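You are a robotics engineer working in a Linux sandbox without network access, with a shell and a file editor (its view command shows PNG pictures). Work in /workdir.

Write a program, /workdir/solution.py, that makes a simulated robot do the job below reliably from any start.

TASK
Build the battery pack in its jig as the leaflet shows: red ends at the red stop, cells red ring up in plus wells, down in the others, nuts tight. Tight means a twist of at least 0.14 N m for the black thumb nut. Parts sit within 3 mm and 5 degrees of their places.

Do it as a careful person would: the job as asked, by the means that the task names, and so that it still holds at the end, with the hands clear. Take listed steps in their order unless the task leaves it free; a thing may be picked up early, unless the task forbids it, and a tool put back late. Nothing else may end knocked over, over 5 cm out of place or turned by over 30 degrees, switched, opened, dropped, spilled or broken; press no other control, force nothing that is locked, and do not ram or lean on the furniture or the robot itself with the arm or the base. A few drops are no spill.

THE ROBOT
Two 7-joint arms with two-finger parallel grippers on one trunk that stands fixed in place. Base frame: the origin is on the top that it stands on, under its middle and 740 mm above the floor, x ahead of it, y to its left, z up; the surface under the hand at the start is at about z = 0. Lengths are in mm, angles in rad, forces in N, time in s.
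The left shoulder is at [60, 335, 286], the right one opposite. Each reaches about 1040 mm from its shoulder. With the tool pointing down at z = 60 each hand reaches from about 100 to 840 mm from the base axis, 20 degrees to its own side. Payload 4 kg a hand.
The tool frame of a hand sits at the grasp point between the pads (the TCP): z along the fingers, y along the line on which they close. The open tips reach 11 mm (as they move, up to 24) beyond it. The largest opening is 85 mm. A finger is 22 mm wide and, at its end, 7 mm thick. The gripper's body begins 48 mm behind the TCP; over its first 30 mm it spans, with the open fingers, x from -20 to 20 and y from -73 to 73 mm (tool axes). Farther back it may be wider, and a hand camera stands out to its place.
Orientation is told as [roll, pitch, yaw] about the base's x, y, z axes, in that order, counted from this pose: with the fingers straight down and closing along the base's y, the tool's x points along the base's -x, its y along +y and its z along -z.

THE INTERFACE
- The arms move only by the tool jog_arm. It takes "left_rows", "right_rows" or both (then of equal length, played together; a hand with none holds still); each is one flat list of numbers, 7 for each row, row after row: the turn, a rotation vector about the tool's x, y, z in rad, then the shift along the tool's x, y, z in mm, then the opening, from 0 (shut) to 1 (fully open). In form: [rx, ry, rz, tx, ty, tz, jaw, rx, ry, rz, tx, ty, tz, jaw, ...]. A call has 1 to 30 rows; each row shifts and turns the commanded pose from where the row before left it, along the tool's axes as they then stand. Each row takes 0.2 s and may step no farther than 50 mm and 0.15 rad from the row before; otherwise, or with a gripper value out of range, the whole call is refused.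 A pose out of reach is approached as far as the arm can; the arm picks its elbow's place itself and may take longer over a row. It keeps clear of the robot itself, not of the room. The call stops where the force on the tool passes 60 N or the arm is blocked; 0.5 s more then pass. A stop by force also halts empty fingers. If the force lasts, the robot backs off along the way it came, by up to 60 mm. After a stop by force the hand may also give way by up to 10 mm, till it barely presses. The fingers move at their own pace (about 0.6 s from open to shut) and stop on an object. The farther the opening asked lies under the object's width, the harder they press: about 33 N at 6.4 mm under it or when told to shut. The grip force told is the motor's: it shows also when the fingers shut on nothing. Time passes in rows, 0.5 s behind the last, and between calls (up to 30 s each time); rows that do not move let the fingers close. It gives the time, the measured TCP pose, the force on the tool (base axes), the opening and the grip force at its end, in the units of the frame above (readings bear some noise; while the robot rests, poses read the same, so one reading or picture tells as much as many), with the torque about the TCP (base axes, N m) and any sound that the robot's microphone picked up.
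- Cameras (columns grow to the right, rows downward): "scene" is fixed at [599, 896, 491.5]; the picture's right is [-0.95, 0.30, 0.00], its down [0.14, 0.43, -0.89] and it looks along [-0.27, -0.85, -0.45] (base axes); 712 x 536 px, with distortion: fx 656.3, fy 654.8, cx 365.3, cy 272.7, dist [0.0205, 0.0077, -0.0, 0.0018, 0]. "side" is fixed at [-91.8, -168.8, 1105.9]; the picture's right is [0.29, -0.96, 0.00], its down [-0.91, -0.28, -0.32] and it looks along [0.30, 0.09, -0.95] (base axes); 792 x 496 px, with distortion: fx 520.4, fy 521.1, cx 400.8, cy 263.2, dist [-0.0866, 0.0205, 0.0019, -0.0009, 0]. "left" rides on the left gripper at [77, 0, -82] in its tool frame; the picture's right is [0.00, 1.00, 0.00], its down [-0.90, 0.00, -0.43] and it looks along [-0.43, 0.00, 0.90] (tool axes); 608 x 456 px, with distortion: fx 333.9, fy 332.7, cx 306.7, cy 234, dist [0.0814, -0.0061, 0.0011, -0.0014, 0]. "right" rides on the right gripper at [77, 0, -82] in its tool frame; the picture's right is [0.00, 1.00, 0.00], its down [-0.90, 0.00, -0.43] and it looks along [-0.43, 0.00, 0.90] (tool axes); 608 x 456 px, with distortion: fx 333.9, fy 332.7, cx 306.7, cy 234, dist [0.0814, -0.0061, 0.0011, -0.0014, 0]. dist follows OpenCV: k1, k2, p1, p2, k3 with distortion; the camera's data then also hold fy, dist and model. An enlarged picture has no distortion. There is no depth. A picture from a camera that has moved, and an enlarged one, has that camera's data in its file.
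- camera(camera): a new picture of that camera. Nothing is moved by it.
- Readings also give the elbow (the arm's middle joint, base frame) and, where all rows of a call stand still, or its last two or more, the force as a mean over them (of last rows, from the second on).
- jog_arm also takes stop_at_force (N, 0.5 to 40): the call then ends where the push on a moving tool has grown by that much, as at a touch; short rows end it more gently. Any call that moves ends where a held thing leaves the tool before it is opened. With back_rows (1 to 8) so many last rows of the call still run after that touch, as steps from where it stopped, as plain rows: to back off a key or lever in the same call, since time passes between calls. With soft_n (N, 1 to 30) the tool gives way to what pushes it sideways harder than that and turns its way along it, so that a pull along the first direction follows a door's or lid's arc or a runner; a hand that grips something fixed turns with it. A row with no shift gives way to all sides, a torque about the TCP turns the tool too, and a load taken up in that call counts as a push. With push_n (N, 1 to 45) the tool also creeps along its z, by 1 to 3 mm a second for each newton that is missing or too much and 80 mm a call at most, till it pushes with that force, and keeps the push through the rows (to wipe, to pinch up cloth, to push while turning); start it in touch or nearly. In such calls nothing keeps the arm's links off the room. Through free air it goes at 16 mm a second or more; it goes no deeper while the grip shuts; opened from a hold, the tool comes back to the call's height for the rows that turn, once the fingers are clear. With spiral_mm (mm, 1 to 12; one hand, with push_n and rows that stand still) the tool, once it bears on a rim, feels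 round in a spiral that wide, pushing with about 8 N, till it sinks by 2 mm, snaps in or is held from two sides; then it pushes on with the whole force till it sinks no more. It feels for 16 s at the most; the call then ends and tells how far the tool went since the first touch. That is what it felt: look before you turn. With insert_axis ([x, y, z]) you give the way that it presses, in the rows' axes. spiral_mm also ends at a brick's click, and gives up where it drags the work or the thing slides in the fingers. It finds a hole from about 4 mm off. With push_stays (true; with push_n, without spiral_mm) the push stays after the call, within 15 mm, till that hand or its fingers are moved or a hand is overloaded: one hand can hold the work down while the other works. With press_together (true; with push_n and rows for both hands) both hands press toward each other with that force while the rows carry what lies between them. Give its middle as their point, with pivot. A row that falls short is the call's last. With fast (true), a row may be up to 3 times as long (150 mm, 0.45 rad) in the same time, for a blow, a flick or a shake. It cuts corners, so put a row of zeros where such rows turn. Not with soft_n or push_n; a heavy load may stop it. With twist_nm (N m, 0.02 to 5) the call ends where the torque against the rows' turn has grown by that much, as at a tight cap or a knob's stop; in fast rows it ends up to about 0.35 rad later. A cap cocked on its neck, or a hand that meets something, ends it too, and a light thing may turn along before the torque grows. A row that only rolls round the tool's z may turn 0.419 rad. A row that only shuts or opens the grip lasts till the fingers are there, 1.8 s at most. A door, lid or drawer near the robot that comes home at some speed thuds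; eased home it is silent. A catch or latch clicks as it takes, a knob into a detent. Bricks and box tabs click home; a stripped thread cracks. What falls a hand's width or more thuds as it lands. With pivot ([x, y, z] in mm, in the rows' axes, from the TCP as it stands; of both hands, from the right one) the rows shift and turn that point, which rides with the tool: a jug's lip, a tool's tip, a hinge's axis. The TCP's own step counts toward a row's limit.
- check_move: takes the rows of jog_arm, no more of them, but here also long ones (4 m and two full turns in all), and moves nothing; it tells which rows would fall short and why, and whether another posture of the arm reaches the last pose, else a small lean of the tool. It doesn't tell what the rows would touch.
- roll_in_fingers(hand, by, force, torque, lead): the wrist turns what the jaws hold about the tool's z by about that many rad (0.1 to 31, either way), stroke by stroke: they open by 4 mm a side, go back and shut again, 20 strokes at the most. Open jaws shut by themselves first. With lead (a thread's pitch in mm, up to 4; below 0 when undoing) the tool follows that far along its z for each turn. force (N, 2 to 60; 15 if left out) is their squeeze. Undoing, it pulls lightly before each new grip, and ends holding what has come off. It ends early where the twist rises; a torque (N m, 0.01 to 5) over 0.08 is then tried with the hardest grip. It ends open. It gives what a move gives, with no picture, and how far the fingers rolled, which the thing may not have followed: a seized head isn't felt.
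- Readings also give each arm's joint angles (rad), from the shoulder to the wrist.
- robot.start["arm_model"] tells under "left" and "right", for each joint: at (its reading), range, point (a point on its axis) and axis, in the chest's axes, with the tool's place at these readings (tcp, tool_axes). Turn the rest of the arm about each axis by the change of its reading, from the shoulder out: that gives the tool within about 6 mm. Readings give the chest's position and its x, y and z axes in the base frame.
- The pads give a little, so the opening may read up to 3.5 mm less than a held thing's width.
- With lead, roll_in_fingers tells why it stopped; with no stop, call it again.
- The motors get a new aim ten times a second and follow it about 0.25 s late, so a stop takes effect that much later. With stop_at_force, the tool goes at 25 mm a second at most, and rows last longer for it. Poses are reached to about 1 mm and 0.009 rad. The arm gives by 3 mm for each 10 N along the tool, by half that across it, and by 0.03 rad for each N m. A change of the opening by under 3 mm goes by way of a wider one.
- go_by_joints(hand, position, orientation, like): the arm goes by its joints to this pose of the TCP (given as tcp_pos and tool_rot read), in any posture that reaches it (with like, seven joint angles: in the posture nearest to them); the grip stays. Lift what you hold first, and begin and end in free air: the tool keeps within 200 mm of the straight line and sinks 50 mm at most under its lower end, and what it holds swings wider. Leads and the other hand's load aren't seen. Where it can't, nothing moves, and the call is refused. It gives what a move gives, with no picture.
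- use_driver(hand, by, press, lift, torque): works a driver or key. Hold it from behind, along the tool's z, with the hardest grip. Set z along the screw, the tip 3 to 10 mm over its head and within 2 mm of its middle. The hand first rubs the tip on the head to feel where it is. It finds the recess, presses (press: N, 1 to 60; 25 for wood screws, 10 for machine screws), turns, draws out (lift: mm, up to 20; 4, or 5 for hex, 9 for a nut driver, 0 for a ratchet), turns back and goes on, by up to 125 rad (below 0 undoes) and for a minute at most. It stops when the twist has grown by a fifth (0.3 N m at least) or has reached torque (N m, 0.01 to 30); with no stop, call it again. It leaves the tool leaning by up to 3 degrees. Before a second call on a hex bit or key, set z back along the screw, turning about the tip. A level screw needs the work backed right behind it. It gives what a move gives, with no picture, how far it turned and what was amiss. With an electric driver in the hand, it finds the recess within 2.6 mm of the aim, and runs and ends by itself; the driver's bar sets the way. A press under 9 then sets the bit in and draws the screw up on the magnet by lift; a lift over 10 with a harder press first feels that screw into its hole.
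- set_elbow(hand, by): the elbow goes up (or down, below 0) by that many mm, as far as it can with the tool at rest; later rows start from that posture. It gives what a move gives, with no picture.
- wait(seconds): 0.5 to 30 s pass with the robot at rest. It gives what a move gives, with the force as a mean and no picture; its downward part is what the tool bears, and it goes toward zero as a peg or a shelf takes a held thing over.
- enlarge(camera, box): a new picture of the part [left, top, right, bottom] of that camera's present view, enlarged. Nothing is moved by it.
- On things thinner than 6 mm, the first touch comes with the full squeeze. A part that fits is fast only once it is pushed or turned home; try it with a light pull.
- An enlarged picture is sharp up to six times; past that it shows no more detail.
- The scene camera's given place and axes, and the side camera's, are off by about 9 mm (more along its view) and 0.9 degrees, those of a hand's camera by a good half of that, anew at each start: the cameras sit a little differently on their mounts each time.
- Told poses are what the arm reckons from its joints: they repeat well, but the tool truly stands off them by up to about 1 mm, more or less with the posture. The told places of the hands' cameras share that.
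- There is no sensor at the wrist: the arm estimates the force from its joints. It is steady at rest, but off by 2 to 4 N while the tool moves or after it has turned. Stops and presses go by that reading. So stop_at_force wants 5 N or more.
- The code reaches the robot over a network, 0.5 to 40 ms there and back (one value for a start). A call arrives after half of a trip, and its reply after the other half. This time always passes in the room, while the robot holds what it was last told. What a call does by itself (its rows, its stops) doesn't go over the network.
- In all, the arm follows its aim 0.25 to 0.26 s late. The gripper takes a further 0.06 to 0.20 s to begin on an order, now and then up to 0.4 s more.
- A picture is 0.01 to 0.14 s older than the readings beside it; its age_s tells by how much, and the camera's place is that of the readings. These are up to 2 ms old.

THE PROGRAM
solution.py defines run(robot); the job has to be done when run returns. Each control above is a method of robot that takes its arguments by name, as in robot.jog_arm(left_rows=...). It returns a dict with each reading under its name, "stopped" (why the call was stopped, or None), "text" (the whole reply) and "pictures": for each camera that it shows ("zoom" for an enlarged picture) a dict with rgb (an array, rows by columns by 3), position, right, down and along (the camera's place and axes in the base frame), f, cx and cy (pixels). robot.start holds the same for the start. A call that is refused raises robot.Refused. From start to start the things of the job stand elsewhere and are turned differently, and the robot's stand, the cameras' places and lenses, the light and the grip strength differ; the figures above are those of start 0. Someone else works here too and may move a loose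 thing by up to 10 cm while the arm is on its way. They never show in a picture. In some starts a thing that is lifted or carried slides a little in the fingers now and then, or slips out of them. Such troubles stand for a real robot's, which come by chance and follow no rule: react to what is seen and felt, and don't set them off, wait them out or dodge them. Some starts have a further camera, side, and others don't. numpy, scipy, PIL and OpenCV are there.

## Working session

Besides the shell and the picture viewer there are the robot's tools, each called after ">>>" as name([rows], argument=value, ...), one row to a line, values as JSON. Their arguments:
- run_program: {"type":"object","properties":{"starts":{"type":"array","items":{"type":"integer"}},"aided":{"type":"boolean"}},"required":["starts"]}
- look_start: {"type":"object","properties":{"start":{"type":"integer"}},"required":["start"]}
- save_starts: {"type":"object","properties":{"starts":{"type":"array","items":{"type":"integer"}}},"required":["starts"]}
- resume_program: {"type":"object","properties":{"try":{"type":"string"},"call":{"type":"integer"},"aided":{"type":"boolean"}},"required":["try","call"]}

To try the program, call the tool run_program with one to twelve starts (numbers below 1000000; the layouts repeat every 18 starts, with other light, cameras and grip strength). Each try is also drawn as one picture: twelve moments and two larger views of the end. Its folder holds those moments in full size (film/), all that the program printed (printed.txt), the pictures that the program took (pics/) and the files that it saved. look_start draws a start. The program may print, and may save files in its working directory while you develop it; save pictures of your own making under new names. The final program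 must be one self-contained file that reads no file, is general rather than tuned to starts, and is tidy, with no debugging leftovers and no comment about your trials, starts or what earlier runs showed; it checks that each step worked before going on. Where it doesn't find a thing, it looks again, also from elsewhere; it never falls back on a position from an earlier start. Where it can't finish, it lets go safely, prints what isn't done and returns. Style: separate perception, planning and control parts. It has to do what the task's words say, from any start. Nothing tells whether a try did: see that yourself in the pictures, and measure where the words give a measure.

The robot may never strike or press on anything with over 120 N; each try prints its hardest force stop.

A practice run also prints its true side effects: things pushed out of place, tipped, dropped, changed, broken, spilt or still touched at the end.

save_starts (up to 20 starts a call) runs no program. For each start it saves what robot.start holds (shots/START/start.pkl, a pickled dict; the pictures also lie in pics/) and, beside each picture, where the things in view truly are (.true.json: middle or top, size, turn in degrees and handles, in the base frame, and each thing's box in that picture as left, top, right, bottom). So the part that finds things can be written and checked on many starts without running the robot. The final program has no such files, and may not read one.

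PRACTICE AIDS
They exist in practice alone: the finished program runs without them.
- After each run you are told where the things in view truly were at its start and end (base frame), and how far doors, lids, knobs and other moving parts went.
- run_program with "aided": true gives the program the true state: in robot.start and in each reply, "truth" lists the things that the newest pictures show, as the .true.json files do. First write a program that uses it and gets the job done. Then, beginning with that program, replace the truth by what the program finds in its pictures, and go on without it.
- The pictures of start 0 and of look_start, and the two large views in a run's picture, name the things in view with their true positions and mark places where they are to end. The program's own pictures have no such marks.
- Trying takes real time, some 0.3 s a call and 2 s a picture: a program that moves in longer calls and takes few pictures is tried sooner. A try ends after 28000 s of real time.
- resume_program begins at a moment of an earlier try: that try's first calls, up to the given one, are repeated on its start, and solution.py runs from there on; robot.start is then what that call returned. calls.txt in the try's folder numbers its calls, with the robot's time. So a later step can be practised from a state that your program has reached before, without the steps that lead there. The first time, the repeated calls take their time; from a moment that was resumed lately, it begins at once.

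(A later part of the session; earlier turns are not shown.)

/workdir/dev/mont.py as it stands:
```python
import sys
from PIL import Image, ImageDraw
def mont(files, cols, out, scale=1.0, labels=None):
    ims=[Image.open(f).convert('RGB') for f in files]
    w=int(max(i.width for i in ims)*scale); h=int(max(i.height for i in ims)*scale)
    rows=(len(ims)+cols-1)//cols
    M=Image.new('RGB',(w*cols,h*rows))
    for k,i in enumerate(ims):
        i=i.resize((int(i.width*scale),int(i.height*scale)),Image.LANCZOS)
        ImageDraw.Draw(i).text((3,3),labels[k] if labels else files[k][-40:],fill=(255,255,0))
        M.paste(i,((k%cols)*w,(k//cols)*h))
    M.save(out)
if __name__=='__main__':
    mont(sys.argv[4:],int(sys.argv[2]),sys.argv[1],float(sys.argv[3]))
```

View /workdir/runs/007_start0/film.png

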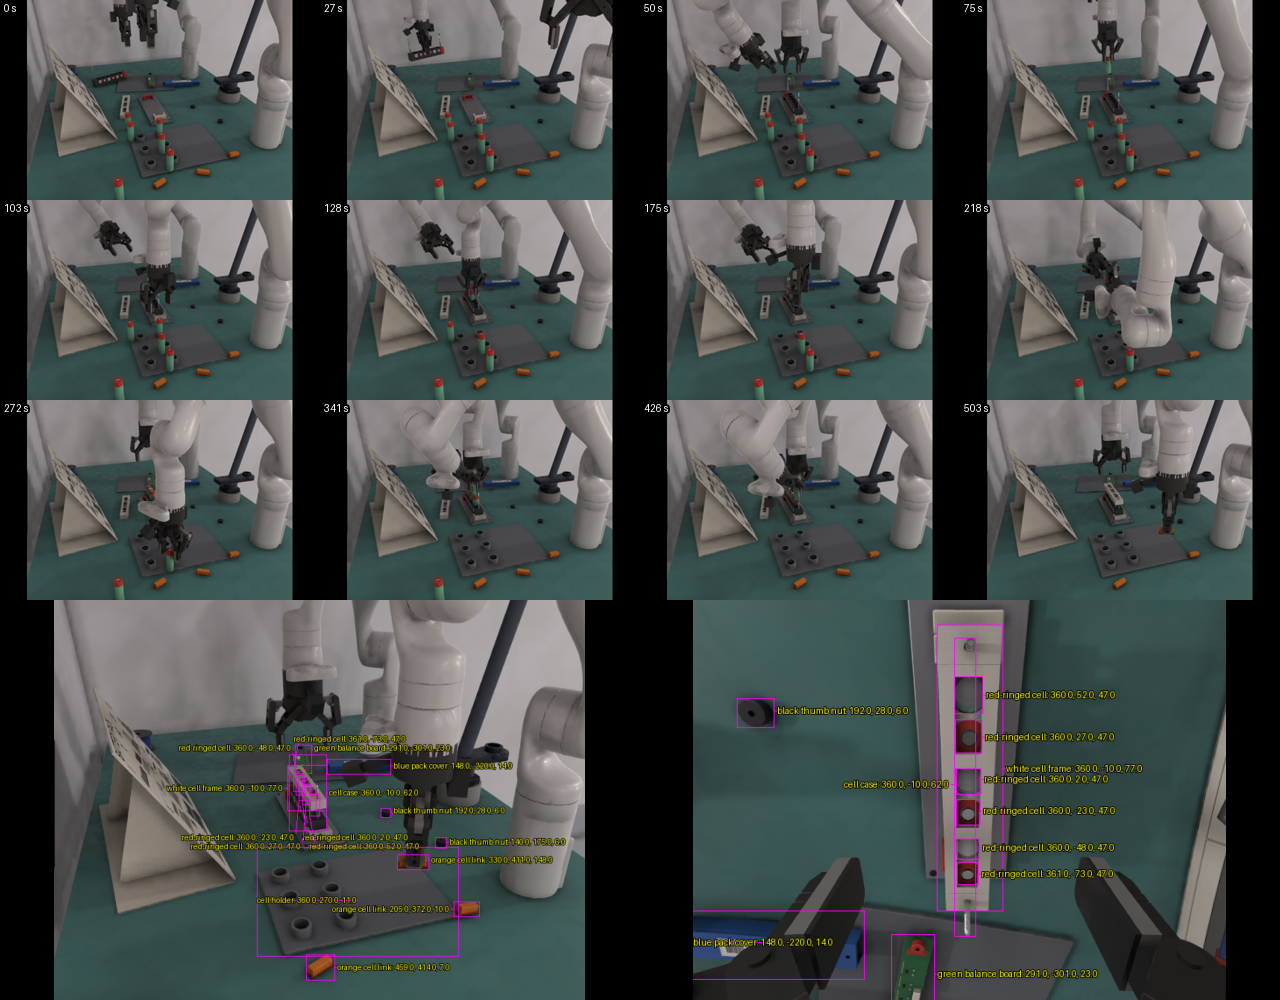

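```bash
cd /workdir/runs/007_start0; ls d*.png | tr '\n' ' '; python3 ../../dev/mont.py ../../tmp/m1.png 1 1 d005_low.png d012_low.png d041_high.png d042_low.png
```

```text
d001_refine.png d002_refine.png d003_inhand.png d004_high.png d005_low.png d006_in.png d007_seated.png d008_refine.png d009_refine.png d010_inhand.png d011_high.png d012_low.png d013_in.png d014_seated.png d015_refine.png d016_refine.png d017_inhand.png d018_high.png d019_low.png d020_in.png d021_seated.png d022_refine.png d023_refine.png d024_inhand.png d025_high.png d026_low.png d027_in.png d028_seated.png d029_refine.png d030_refine.png d031_inhand.png d032_handover.png d033_inhand.png d034_high.png d035_low.png d036_in.png d037_seated.png d038_refine.png d039_refine.png d040_inhand.png d041_handover.png d042_inhand.png d043_high.png d044_low.png d045_in.png d046_seated.png d047_refine.png d048_refine.png d049_inhand.png d050_handover.png d051_inhand.png d052_high.png d053_low.png d054_in.png d055_seated.png d056_refine.png d057_refine.png d058_inhand.png d059_high.png d060_low.png d061_in.png d062_seated.png d063_refine.png d064_refine.png d065_inhand.png Traceback (most recent call last):
  File "/workdir/runs/007_start0/../../dev/mont.py", line 14, in <module>
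    mont(sys.argv[4:],int(sys.argv[2]),sys.argv[1],float(sys.argv[3]))
    ~~~~^^^^^^^^^^^^^^^^^^^^^^^^^^^^^^^^^^^^^^^^^^^^^^^^^^^^^^^^^^^^^^
  File "/workdir/runs/007_start0/../../dev/mont.py", line 4, in mont
    ims=[Image.open(f).convert('RGB') for f in files]
         ~~~~~~~~~~^^^
    fp = builtins.open(filename, "rb")
FileNotFoundError: [Errno 2] No such file or directory: 'd041_high.png'
```

View /workdir/tmp/m1.png

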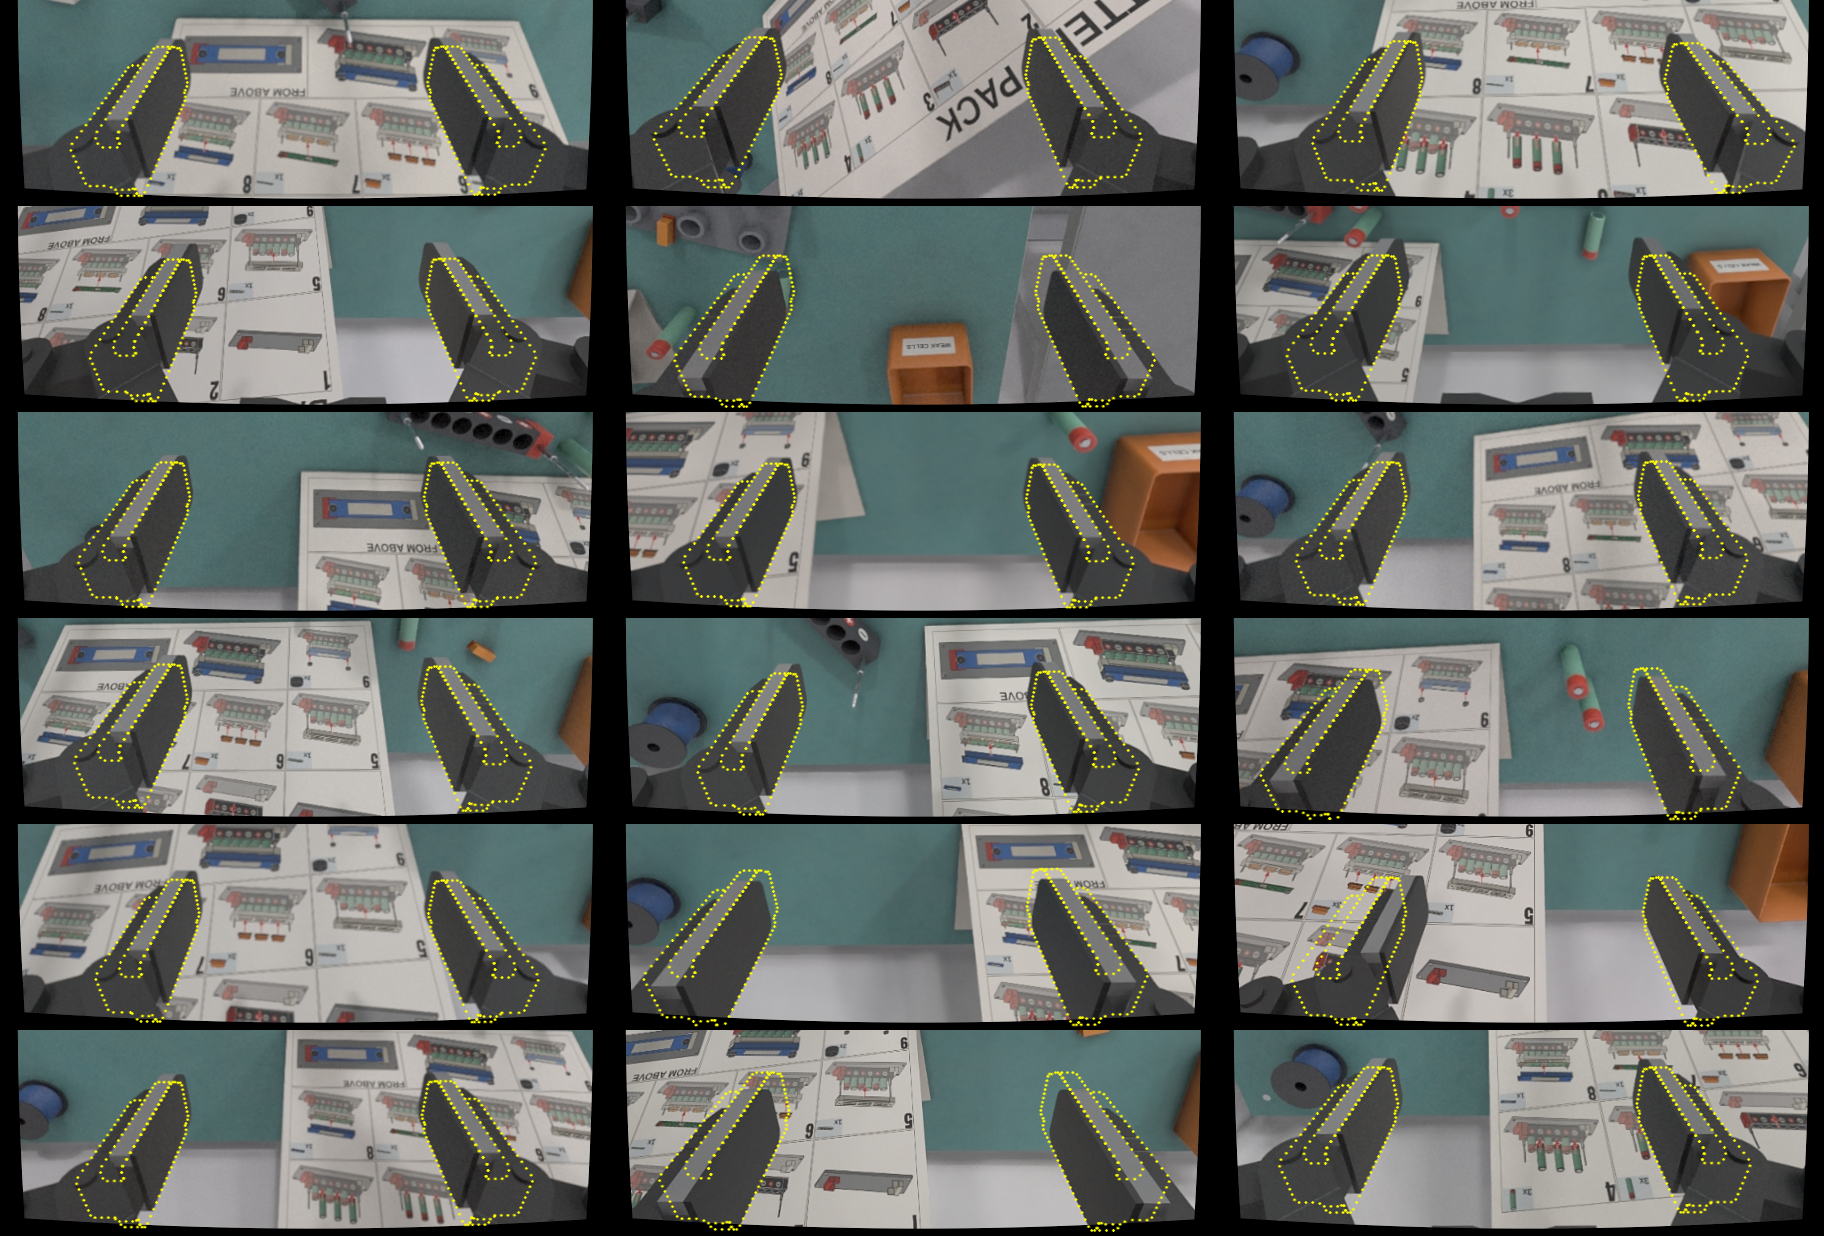

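```bash
cd /workdir/runs/007_start0; python3 ../../dev/mont.py ../../tmp/m1.png 1 1 d005_low.png d012_low.png d043_high.png d060_low.png
```

```text
(no output)
```

View /workdir/tmp/m1.png

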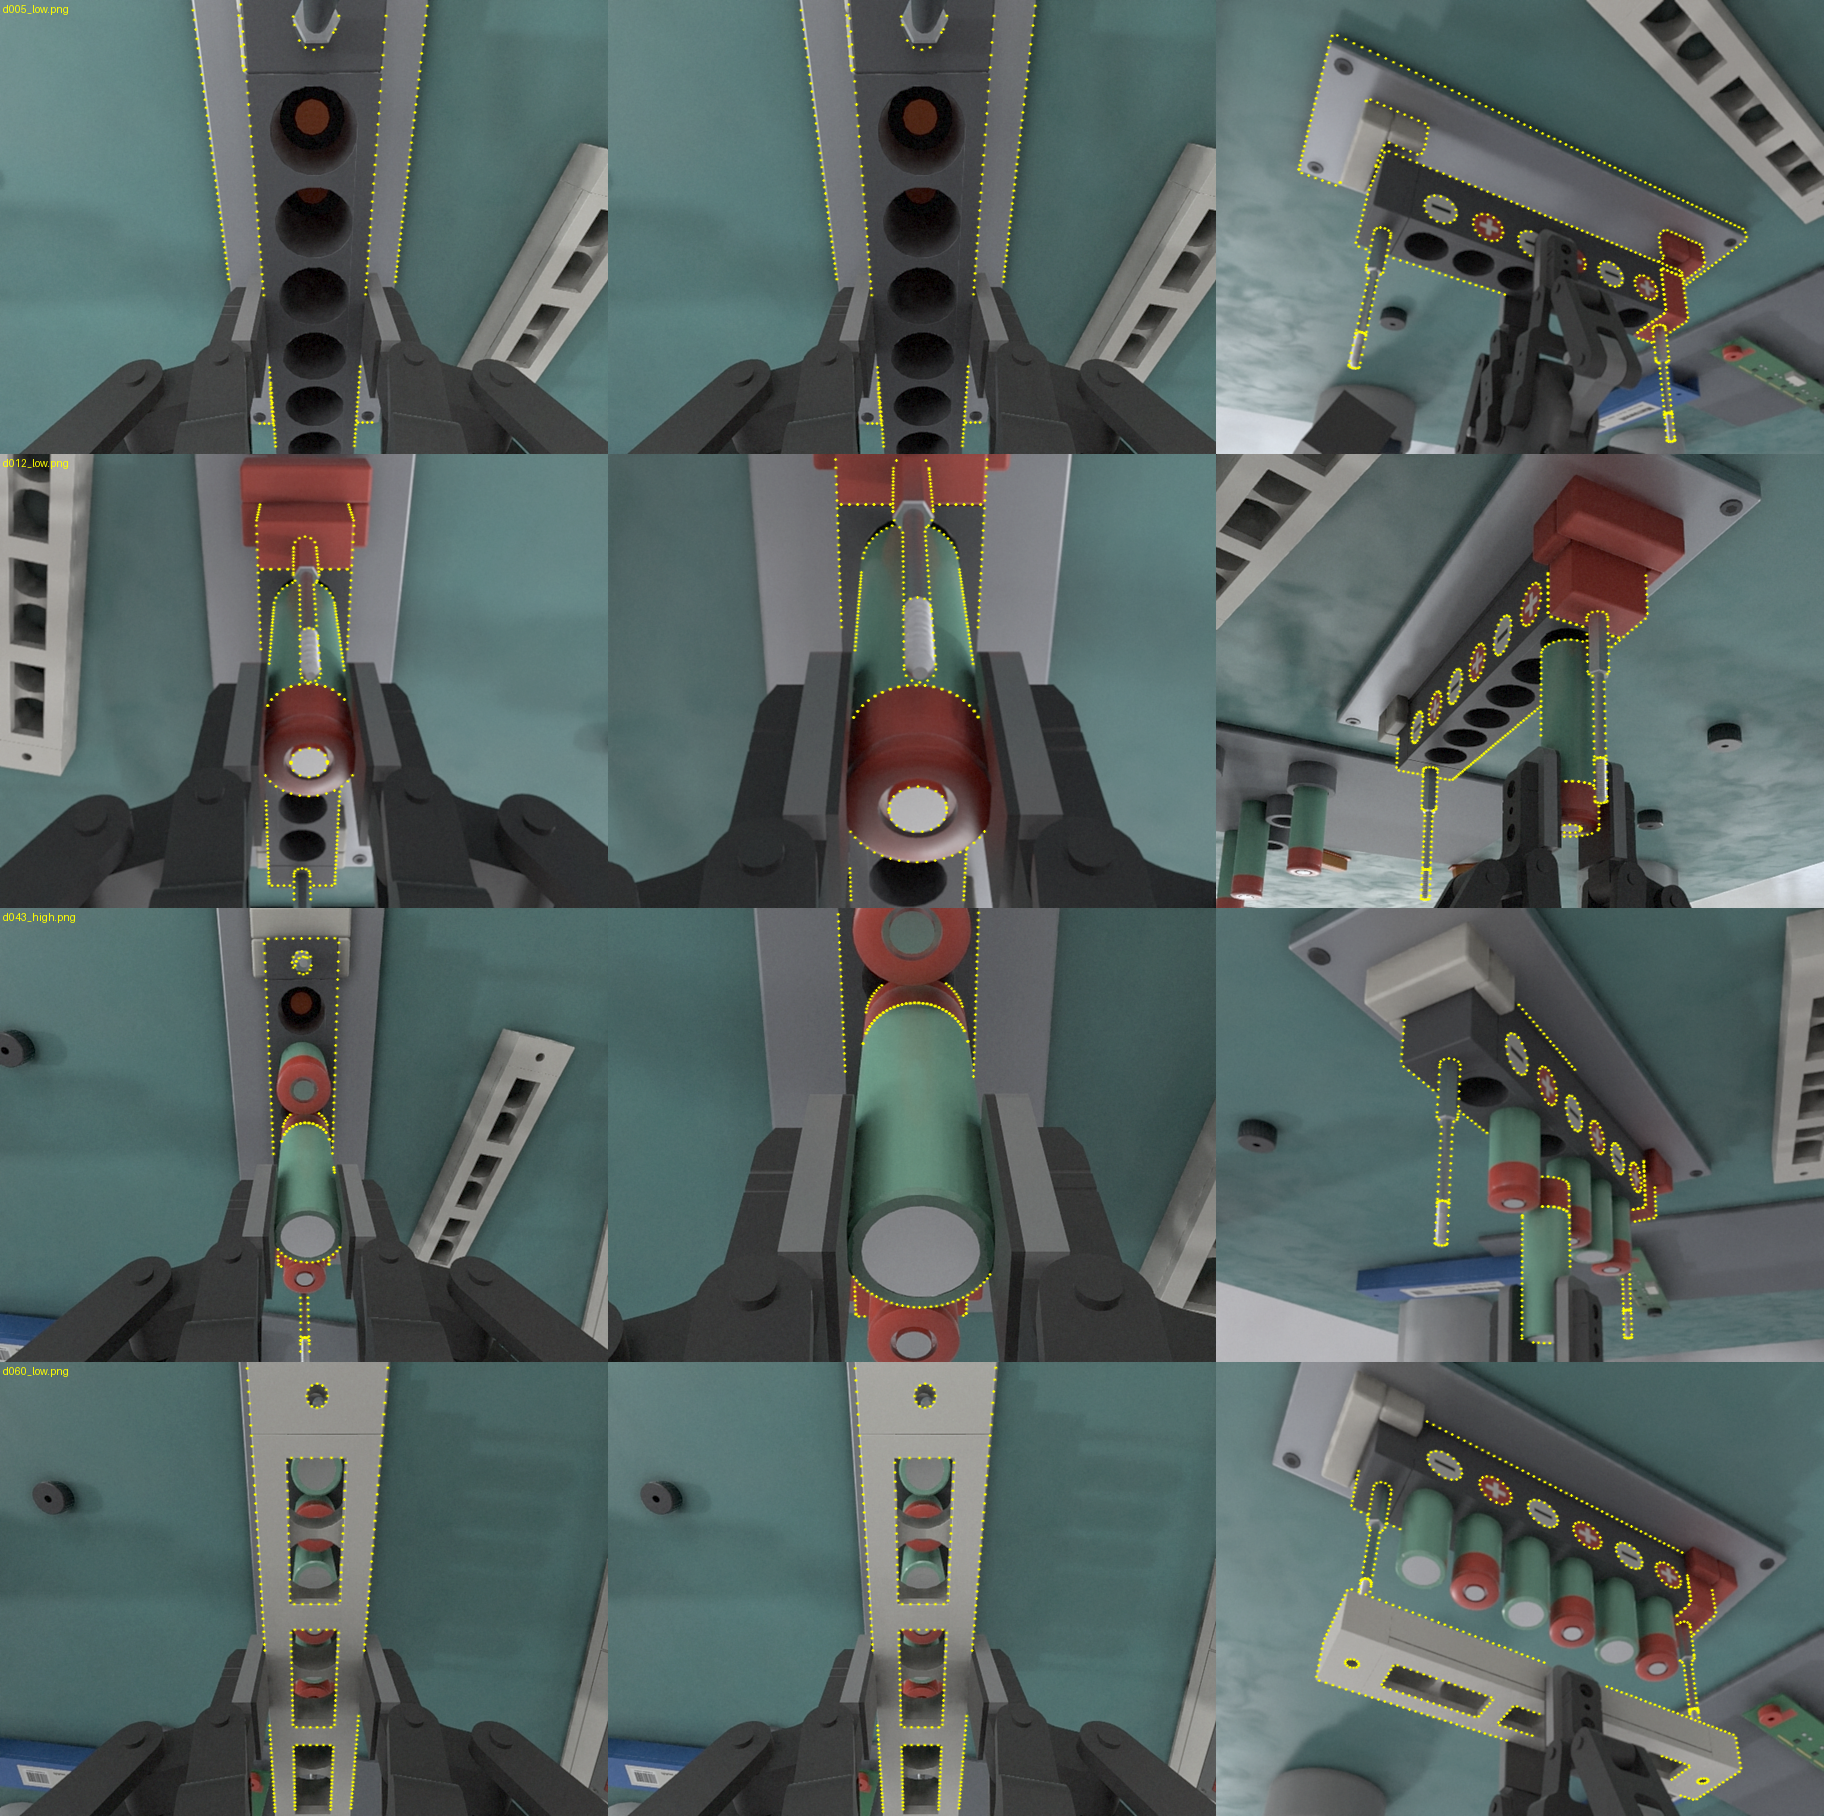

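```bash
cd /workdir && ls -la . src dev && wc -l src/*.py dev/*.py && cat src/10_geometry.py
```

```text
.:
total 112
drwxr-xr-x  9 agent agent  4096 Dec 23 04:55 .
drwxr-xr-x 22 root  root   4096 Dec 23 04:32 ..
drwxr-xr-x  2 agent agent  4096 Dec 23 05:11 dev
drwxr-xr-x  2 agent agent  4096 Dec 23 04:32 pics
drwxr-xr-x 10 agent agent  4096 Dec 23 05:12 runs
drwxr-xr-x 40 agent agent  4096 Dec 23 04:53 shots
-rw-r--r--  1 agent agent 73936 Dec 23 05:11 solution.py
drwxr-xr-x  2 agent agent  4096 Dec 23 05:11 src
drwxr-xr-x  3 agent agent  4096 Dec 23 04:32 start0
drwxr-xr-x  2 agent agent  4096 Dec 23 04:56 tmp

dev:
total 68
drwxr-xr-x 2 agent agent  4096 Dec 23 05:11 .
drwxr-xr-x 9 agent agent  4096 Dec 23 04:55 ..
-rw-r--r-- 1 agent agent  2786 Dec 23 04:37 base.py
-rwxr-xr-x 1 agent agent   343 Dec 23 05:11 build.sh
-rw-r--r-- 1 agent agent  2149 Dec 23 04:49 calib0.py
-rw-r--r-- 1 agent agent 11560 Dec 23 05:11 exp1.py
-rw-r--r-- 1 agent agent  1261 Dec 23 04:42 kin.py
-rw-r--r-- 1 agent agent  2037 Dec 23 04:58 m_fing.py
-rw-r--r-- 1 agent agent  1586 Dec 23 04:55 m_jig.py
-rw-r--r-- 1 agent agent  3817 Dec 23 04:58 m_parts.py
-rw-r--r-- 1 agent agent   663 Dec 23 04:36 mont.py
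-rw-r--r-- 1 agent agent   690 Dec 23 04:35 summ.py
-rw-r--r-- 1 agent agent  4714 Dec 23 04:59 tools.py

src:
total 80
drwxr-xr-x 2 agent agent  4096 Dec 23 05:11 .
drwxr-xr-x 9 agent agent  4096 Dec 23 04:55 ..
-rw-r--r-- 1 agent agent 10312 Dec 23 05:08 10_geometry.py
-rw-r--r-- 1 agent agent  9194 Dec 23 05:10 20_shapes.py
-rw-r--r-- 1 agent agent 11718 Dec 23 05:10 30_vision.py
-rw-r--r-- 1 agent agent  2781 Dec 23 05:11 40_world.py
-rw-r--r-- 1 agent agent 23010 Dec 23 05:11 50_planning.py
-rw-r--r-- 1 agent agent  5353 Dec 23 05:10 60_control.py
  265 src/10_geometry.py
  179 src/20_shapes.py
  228 src/30_vision.py
   70 src/40_world.py
  421 src/50_planning.py
  116 src/60_control.py
   54 dev/base.py
   35 dev/calib0.py
  139 dev/exp1.py
   24 dev/kin.py
   30 dev/m_fing.py
   26 dev/m_jig.py
   40 dev/m_parts.py
   14 dev/mont.py
   11 dev/summ.py
   70 dev/tools.py
 1722 total
import functools
import itertools
import math
from dataclasses import dataclass, field

import cv2
import numpy as np
from scipy.spatial.transform import Rotation

# =============================================================================
# Geometry. Lengths are mm, angles rad; a pose is a 4 x 4 matrix.
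# =============================================================================

X, Y, Z = np.eye(3)
PI = math.pi


def unit(v):
    v = np.asarray(v, float)
    return v / np.maximum(np.linalg.norm(v, axis=-1, keepdims=True), 1e-12)


def norm(v):
    return float(np.linalg.norm(v))


def wrap(angle):
    return (angle + PI) % (2 * PI) - PI


def pose(rotation=None, at=(0, 0, 0)):
    result = np.eye(4)
    if rotation is not None:
        result[:3, :3] = rotation
    result[:3, 3] = at
    return result


def shift(x, y=None, z=None):
    return pose(at=x if y is None else (x, y, z))


def rotation_of(vector):
    return cv2.Rodrigues(np.asarray(vector, float).reshape(3, 1))[0]


def vector_of(rotation):
    return Rotation.from_matrix(rotation[:3, :3]).as_rotvec()


def turn(axis, angle):
    return pose(rotation_of(np.asarray(axis, float) * angle))


def inv(a):
    return pose(a[:3, :3].T, -a[:3, :3].T @ a[:3, 3])


def carry(a, points):
    return np.asarray(points, float) @ a[:3, :3].T + a[:3, 3]


def between(a, b):
    """Shift and rotation vector, in base axes, that take pose a to pose b."""
    return np.r_[b[:3, 3] - a[:3, 3], vector_of(b[:3, :3] @ a[:3, :3].T)]


def moved(a, step):
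    """The inverse of between: pose a shifted, and turned about its own origin."""
    return pose(rotation_of(step[3:]) @ a[:3, :3], a[:3, 3] + step[:3])


def swing(a, b):
    """The shortest rotation that takes direction a to direction b."""
    axis = np.cross(a, b)
    if norm(axis) < 1e-6 and np.dot(a, b) < 0:
        return rotation_of(PI * unit(np.cross(a, X if abs(a[0]) < 0.9 else Y)))
    return rotation_of(unit(axis) * math.atan2(norm(axis), np.dot(a, b)))


def heading(a):
    return math.atan2(a[1, 0], a[0, 0])


def ray_of(angle):
    return np.array([math.cos(angle), math.sin(angle), 0.0])


TABLE, GREY, DARK, WHITE, RED, ORANGE, COPPER, BLUE, MINT, GREEN, OTHER = range(11)


@dataclass
class Solid:
    """A box or a cylinder along its z. Marks are paint or holes: seen, never bumped."""
    pose: np.ndarray
    half: tuple
    round: bool
    colour: int
    mark: bool = False


def box(xs, ys, zs, colour=OTHER, mark=False):
    spans = np.array([(-s, s) if np.isscalar(s) else s for s in (xs, ys, zs)], float)
    return Solid(shift(spans.mean(1)), np.abs(spans[:, 1] - spans[:, 0]) / 2, False, colour, mark)


def rod(start, end, radius, colour=OTHER, mark=False):
    start, end = np.array(start, float), np.array(end, float)
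    frame = pose(swing(Z, unit(end - start)), (start + end) / 2)
    return Solid(frame, (radius, radius, norm(end - start) / 2), True, colour, mark)


def peg(x, y, zs, radius, colour=OTHER, mark=False):
    return rod((x, y, zs[0]), (x, y, zs[1]), radius, colour, mark)


def spot(centre, normal, radius, colour):
    centre = np.array(centre, float)
    return rod(centre, centre + 0.02 * np.array(normal), radius, colour, True)


def patch(xs, ys, z, colour):
    return box(xs, ys, (z - 0.02, z + 0.02), colour, True)


def placed(frame, solids):
    return [Solid(frame @ s.pose, s.half, s.round, s.colour, s.mark) for s in solids]


@dataclass
class Surface:
    """Small patches that tile what shows of a shape."""
    points: np.ndarray
    normals: np.ndarray
    areas: np.ndarray
    colours: np.ndarray


class Shape:
    """A union of solids, with ray casts, distances and sample points."""

    def __init__(self, solids):
        self.solids = list(solids)
        poses = np.array([s.pose for s in self.solids]).reshape(-1, 4, 4)
        self.axes, self.centres = poses[:, :3, :3], poses[:, :3, 3]
        self.half = np.array([s.half for s in self.solids], float).reshape(-1, 3)
        self.round = np.array([s.round for s in self.solids], bool)
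        self.colours = np.array([s.colour for s in self.solids], int)
        self.reach = np.linalg.norm(self.half, axis=1)
        self.bulk = [s for s in self.solids if not s.mark]

    def local(self, points, chosen):
        return (points[None] - self.centres[chosen, None]) @ self.axes[chosen]

    def cast(self, eye, rays, swell=0.0):
        """Range to, and index of, the first solid along each unit ray (inf and -1 for none)."""
        offsets = self.centres - eye
        along = offsets @ rays.T
        near = (offsets ** 2).sum(1)[:, None] - along ** 2 < (self.reach[:, None] + 2 * swell) ** 2
        solid, ray = np.nonzero(near)
        start = np.einsum("kj,kji->ki", -offsets, self.axes)[solid]
        way = np.einsum("nj,nji->ni", rays[ray], self.axes[solid])
        way[np.abs(way) < 1e-9] = 1e-9
        half = self.half[solid] + swell
        first, last = (-np.sign(way) * half - start) / way, (np.sign(way) * half - start) / way
        enter, leave = first.max(1), last.min(1)
        tube = self.round[solid]
        a = (way[tube, :2] ** 2).sum(1)
        b = (way[tube, :2] * start[tube, :2]).sum(1)
        square = b * b - a * ((start[tube, :2] ** 2).sum(1) - half[tube, 0] ** 2)
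        root = np.sqrt(np.maximum(square, 0))
        enter[tube] = np.where(square > 0, np.maximum(enter[tube], (-b - root) / a), np.inf)
        leave[tube] = np.minimum(leave[tube], (-b + root) / a)
        hit = np.nonzero((enter < leave) & (enter > 0))[0]
        hit = hit[np.argsort(-enter[hit])]
        ranges, index = np.full(len(rays), np.inf), np.full(len(rays), -1)
        ranges[ray[hit]], index[ray[hit]] = enter[hit], solid[hit]
        return ranges, index

    def distance(self, points, within=60.0):
        """Signed distance of each point to the shape, cut off at within."""
        low, high = points.min(0), points.max(0)
        outside = np.maximum(np.maximum(low - self.centres, self.centres - high), 0)
        chosen = np.linalg.norm(outside, axis=1) < self.reach + within
        if not chosen.any():
            return np.full(len(points), within)
        local = self.local(points, chosen)
        over = np.abs(local) - self.half[chosen, None]
        tube = self.round[chosen]
        over[tube, :, 0] = np.hypot(local[tube, :, 0], local[tube, :, 1]) - self.half[chosen][tube, :1]
        over[tube, :, 1] = -1e3
        gaps = np.sqrt((np.maximum(over, 0) ** 2).sum(2)) + np.minimum(over.max(2), 0)
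        return np.minimum(gaps.min(0), within)

    def skin(self, spacing):
        """Points spread over the surface."""
        found = []
        for s in self.bulk:
            ticks = [np.linspace(-h, h, int(math.ceil(2 * h / spacing)) + 1) for h in s.half]
            grid = np.array(list(itertools.product(*ticks)))
            grid = grid[(np.abs(grid) > np.array(s.half) - 1e-6).any(1)]
            if s.round:
                scale = np.abs(grid[:, :2]).max(1) / np.maximum(np.hypot(grid[:, 0], grid[:, 1]), 1e-9)
                grid[:, :2] *= scale[:, None]
            found.append(carry(s.pose, grid))
        return np.vstack(found)

    def surface(self, spacing):
        def middles(half):
            count = math.ceil(2 * half / spacing)
            return (np.arange(count) * 2 + 1 - count) * half / count, 2 * half / count

        rows = []
        for s in self.solids:
            ticks, steps = zip(*(middles(h) for h in s.half))
            patches = []
            for axis, side in itertools.product((2,) if s.round else range(3), (1, -1)):
                face = [(side * s.half[i],) if i == axis else ticks[i] for i in range(3)]
                patches += [(point, side * np.eye(3)[axis], math.prod(steps) / steps[axis])
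                            for point in itertools.product(*face) if not s.round or norm(point[:2]) < s.half[0]]
            if s.round:
                count = max(6, round(2 * PI * s.half[0] / spacing))
                for k, z in itertools.product(range(count), ticks[2]):
                    out = ray_of(2 * PI * k / count)
                    patches.append((out * s.half[0] + z * Z, out, 2 * PI * s.half[0] / count * steps[2]))
            rows += [np.r_[carry(s.pose, point), s.pose[:3, :3] @ out, area, s.colour]
                     for point, out, area in patches if area > 0.3]
        rows = np.array(rows)
        rows = rows[self.distance(rows[:, :3] + 0.2 * rows[:, 3:6]) > 0.195]
        return Surface(rows[:, :3], rows[:, 3:6], rows[:, 6], rows[:, 7].astype(int))

    def edges(self, eye, spacing):
        """Points on all edges and on the cylinders' outlines as seen from eye, with tangents."""
        points, tangents = [], []

        def line(solid, a, b):
            count = max(2, round(norm(b - a) / spacing))
            points.append(carry(solid.pose, a + np.outer((np.arange(count) + 0.5) / count, b - a)))
            tangents.append(np.tile(solid.pose[:3, :3] @ unit(b - a), (count, 1)))

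        for s in self.solids:
            half = np.array(s.half)
            thin = half < 0.05
            if s.round:
                count = max(12, round(2 * PI * half[0] / spacing))
                angles = np.arange(count) * 2 * PI / count
                ring = np.c_[np.cos(angles), np.sin(angles), np.zeros(count)]
                for end in (1,) if thin[2] else (1, -1):
                    points.append(carry(s.pose, ring * half[0] + end * half[2] * Z))
                    tangents.append(np.cross(Z, ring) @ s.pose[:3, :3].T)
                seen = carry(inv(s.pose), eye)
                if not thin[2] and norm(seen[:2]) > half[0]:
                    for side in (1, -1):
                        rim = half[0] * ray_of(math.atan2(seen[1], seen[0])
                                               + side * math.acos(half[0] / norm(seen[:2])))
                        line(s, rim - half[2] * Z, rim + half[2] * Z)
                continue
            for axis in np.nonzero(~thin)[0]:
                signs = [(0,) if i == axis else (1,) if thin[i] else (1, -1) for i in range(3)]
                for corner in itertools.product(*signs):
                    run = np.eye(3)[axis] * half[axis]
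                    line(s, half * corner - run, half * corner + run)
        return np.vstack(points), np.vstack(tangents)
```

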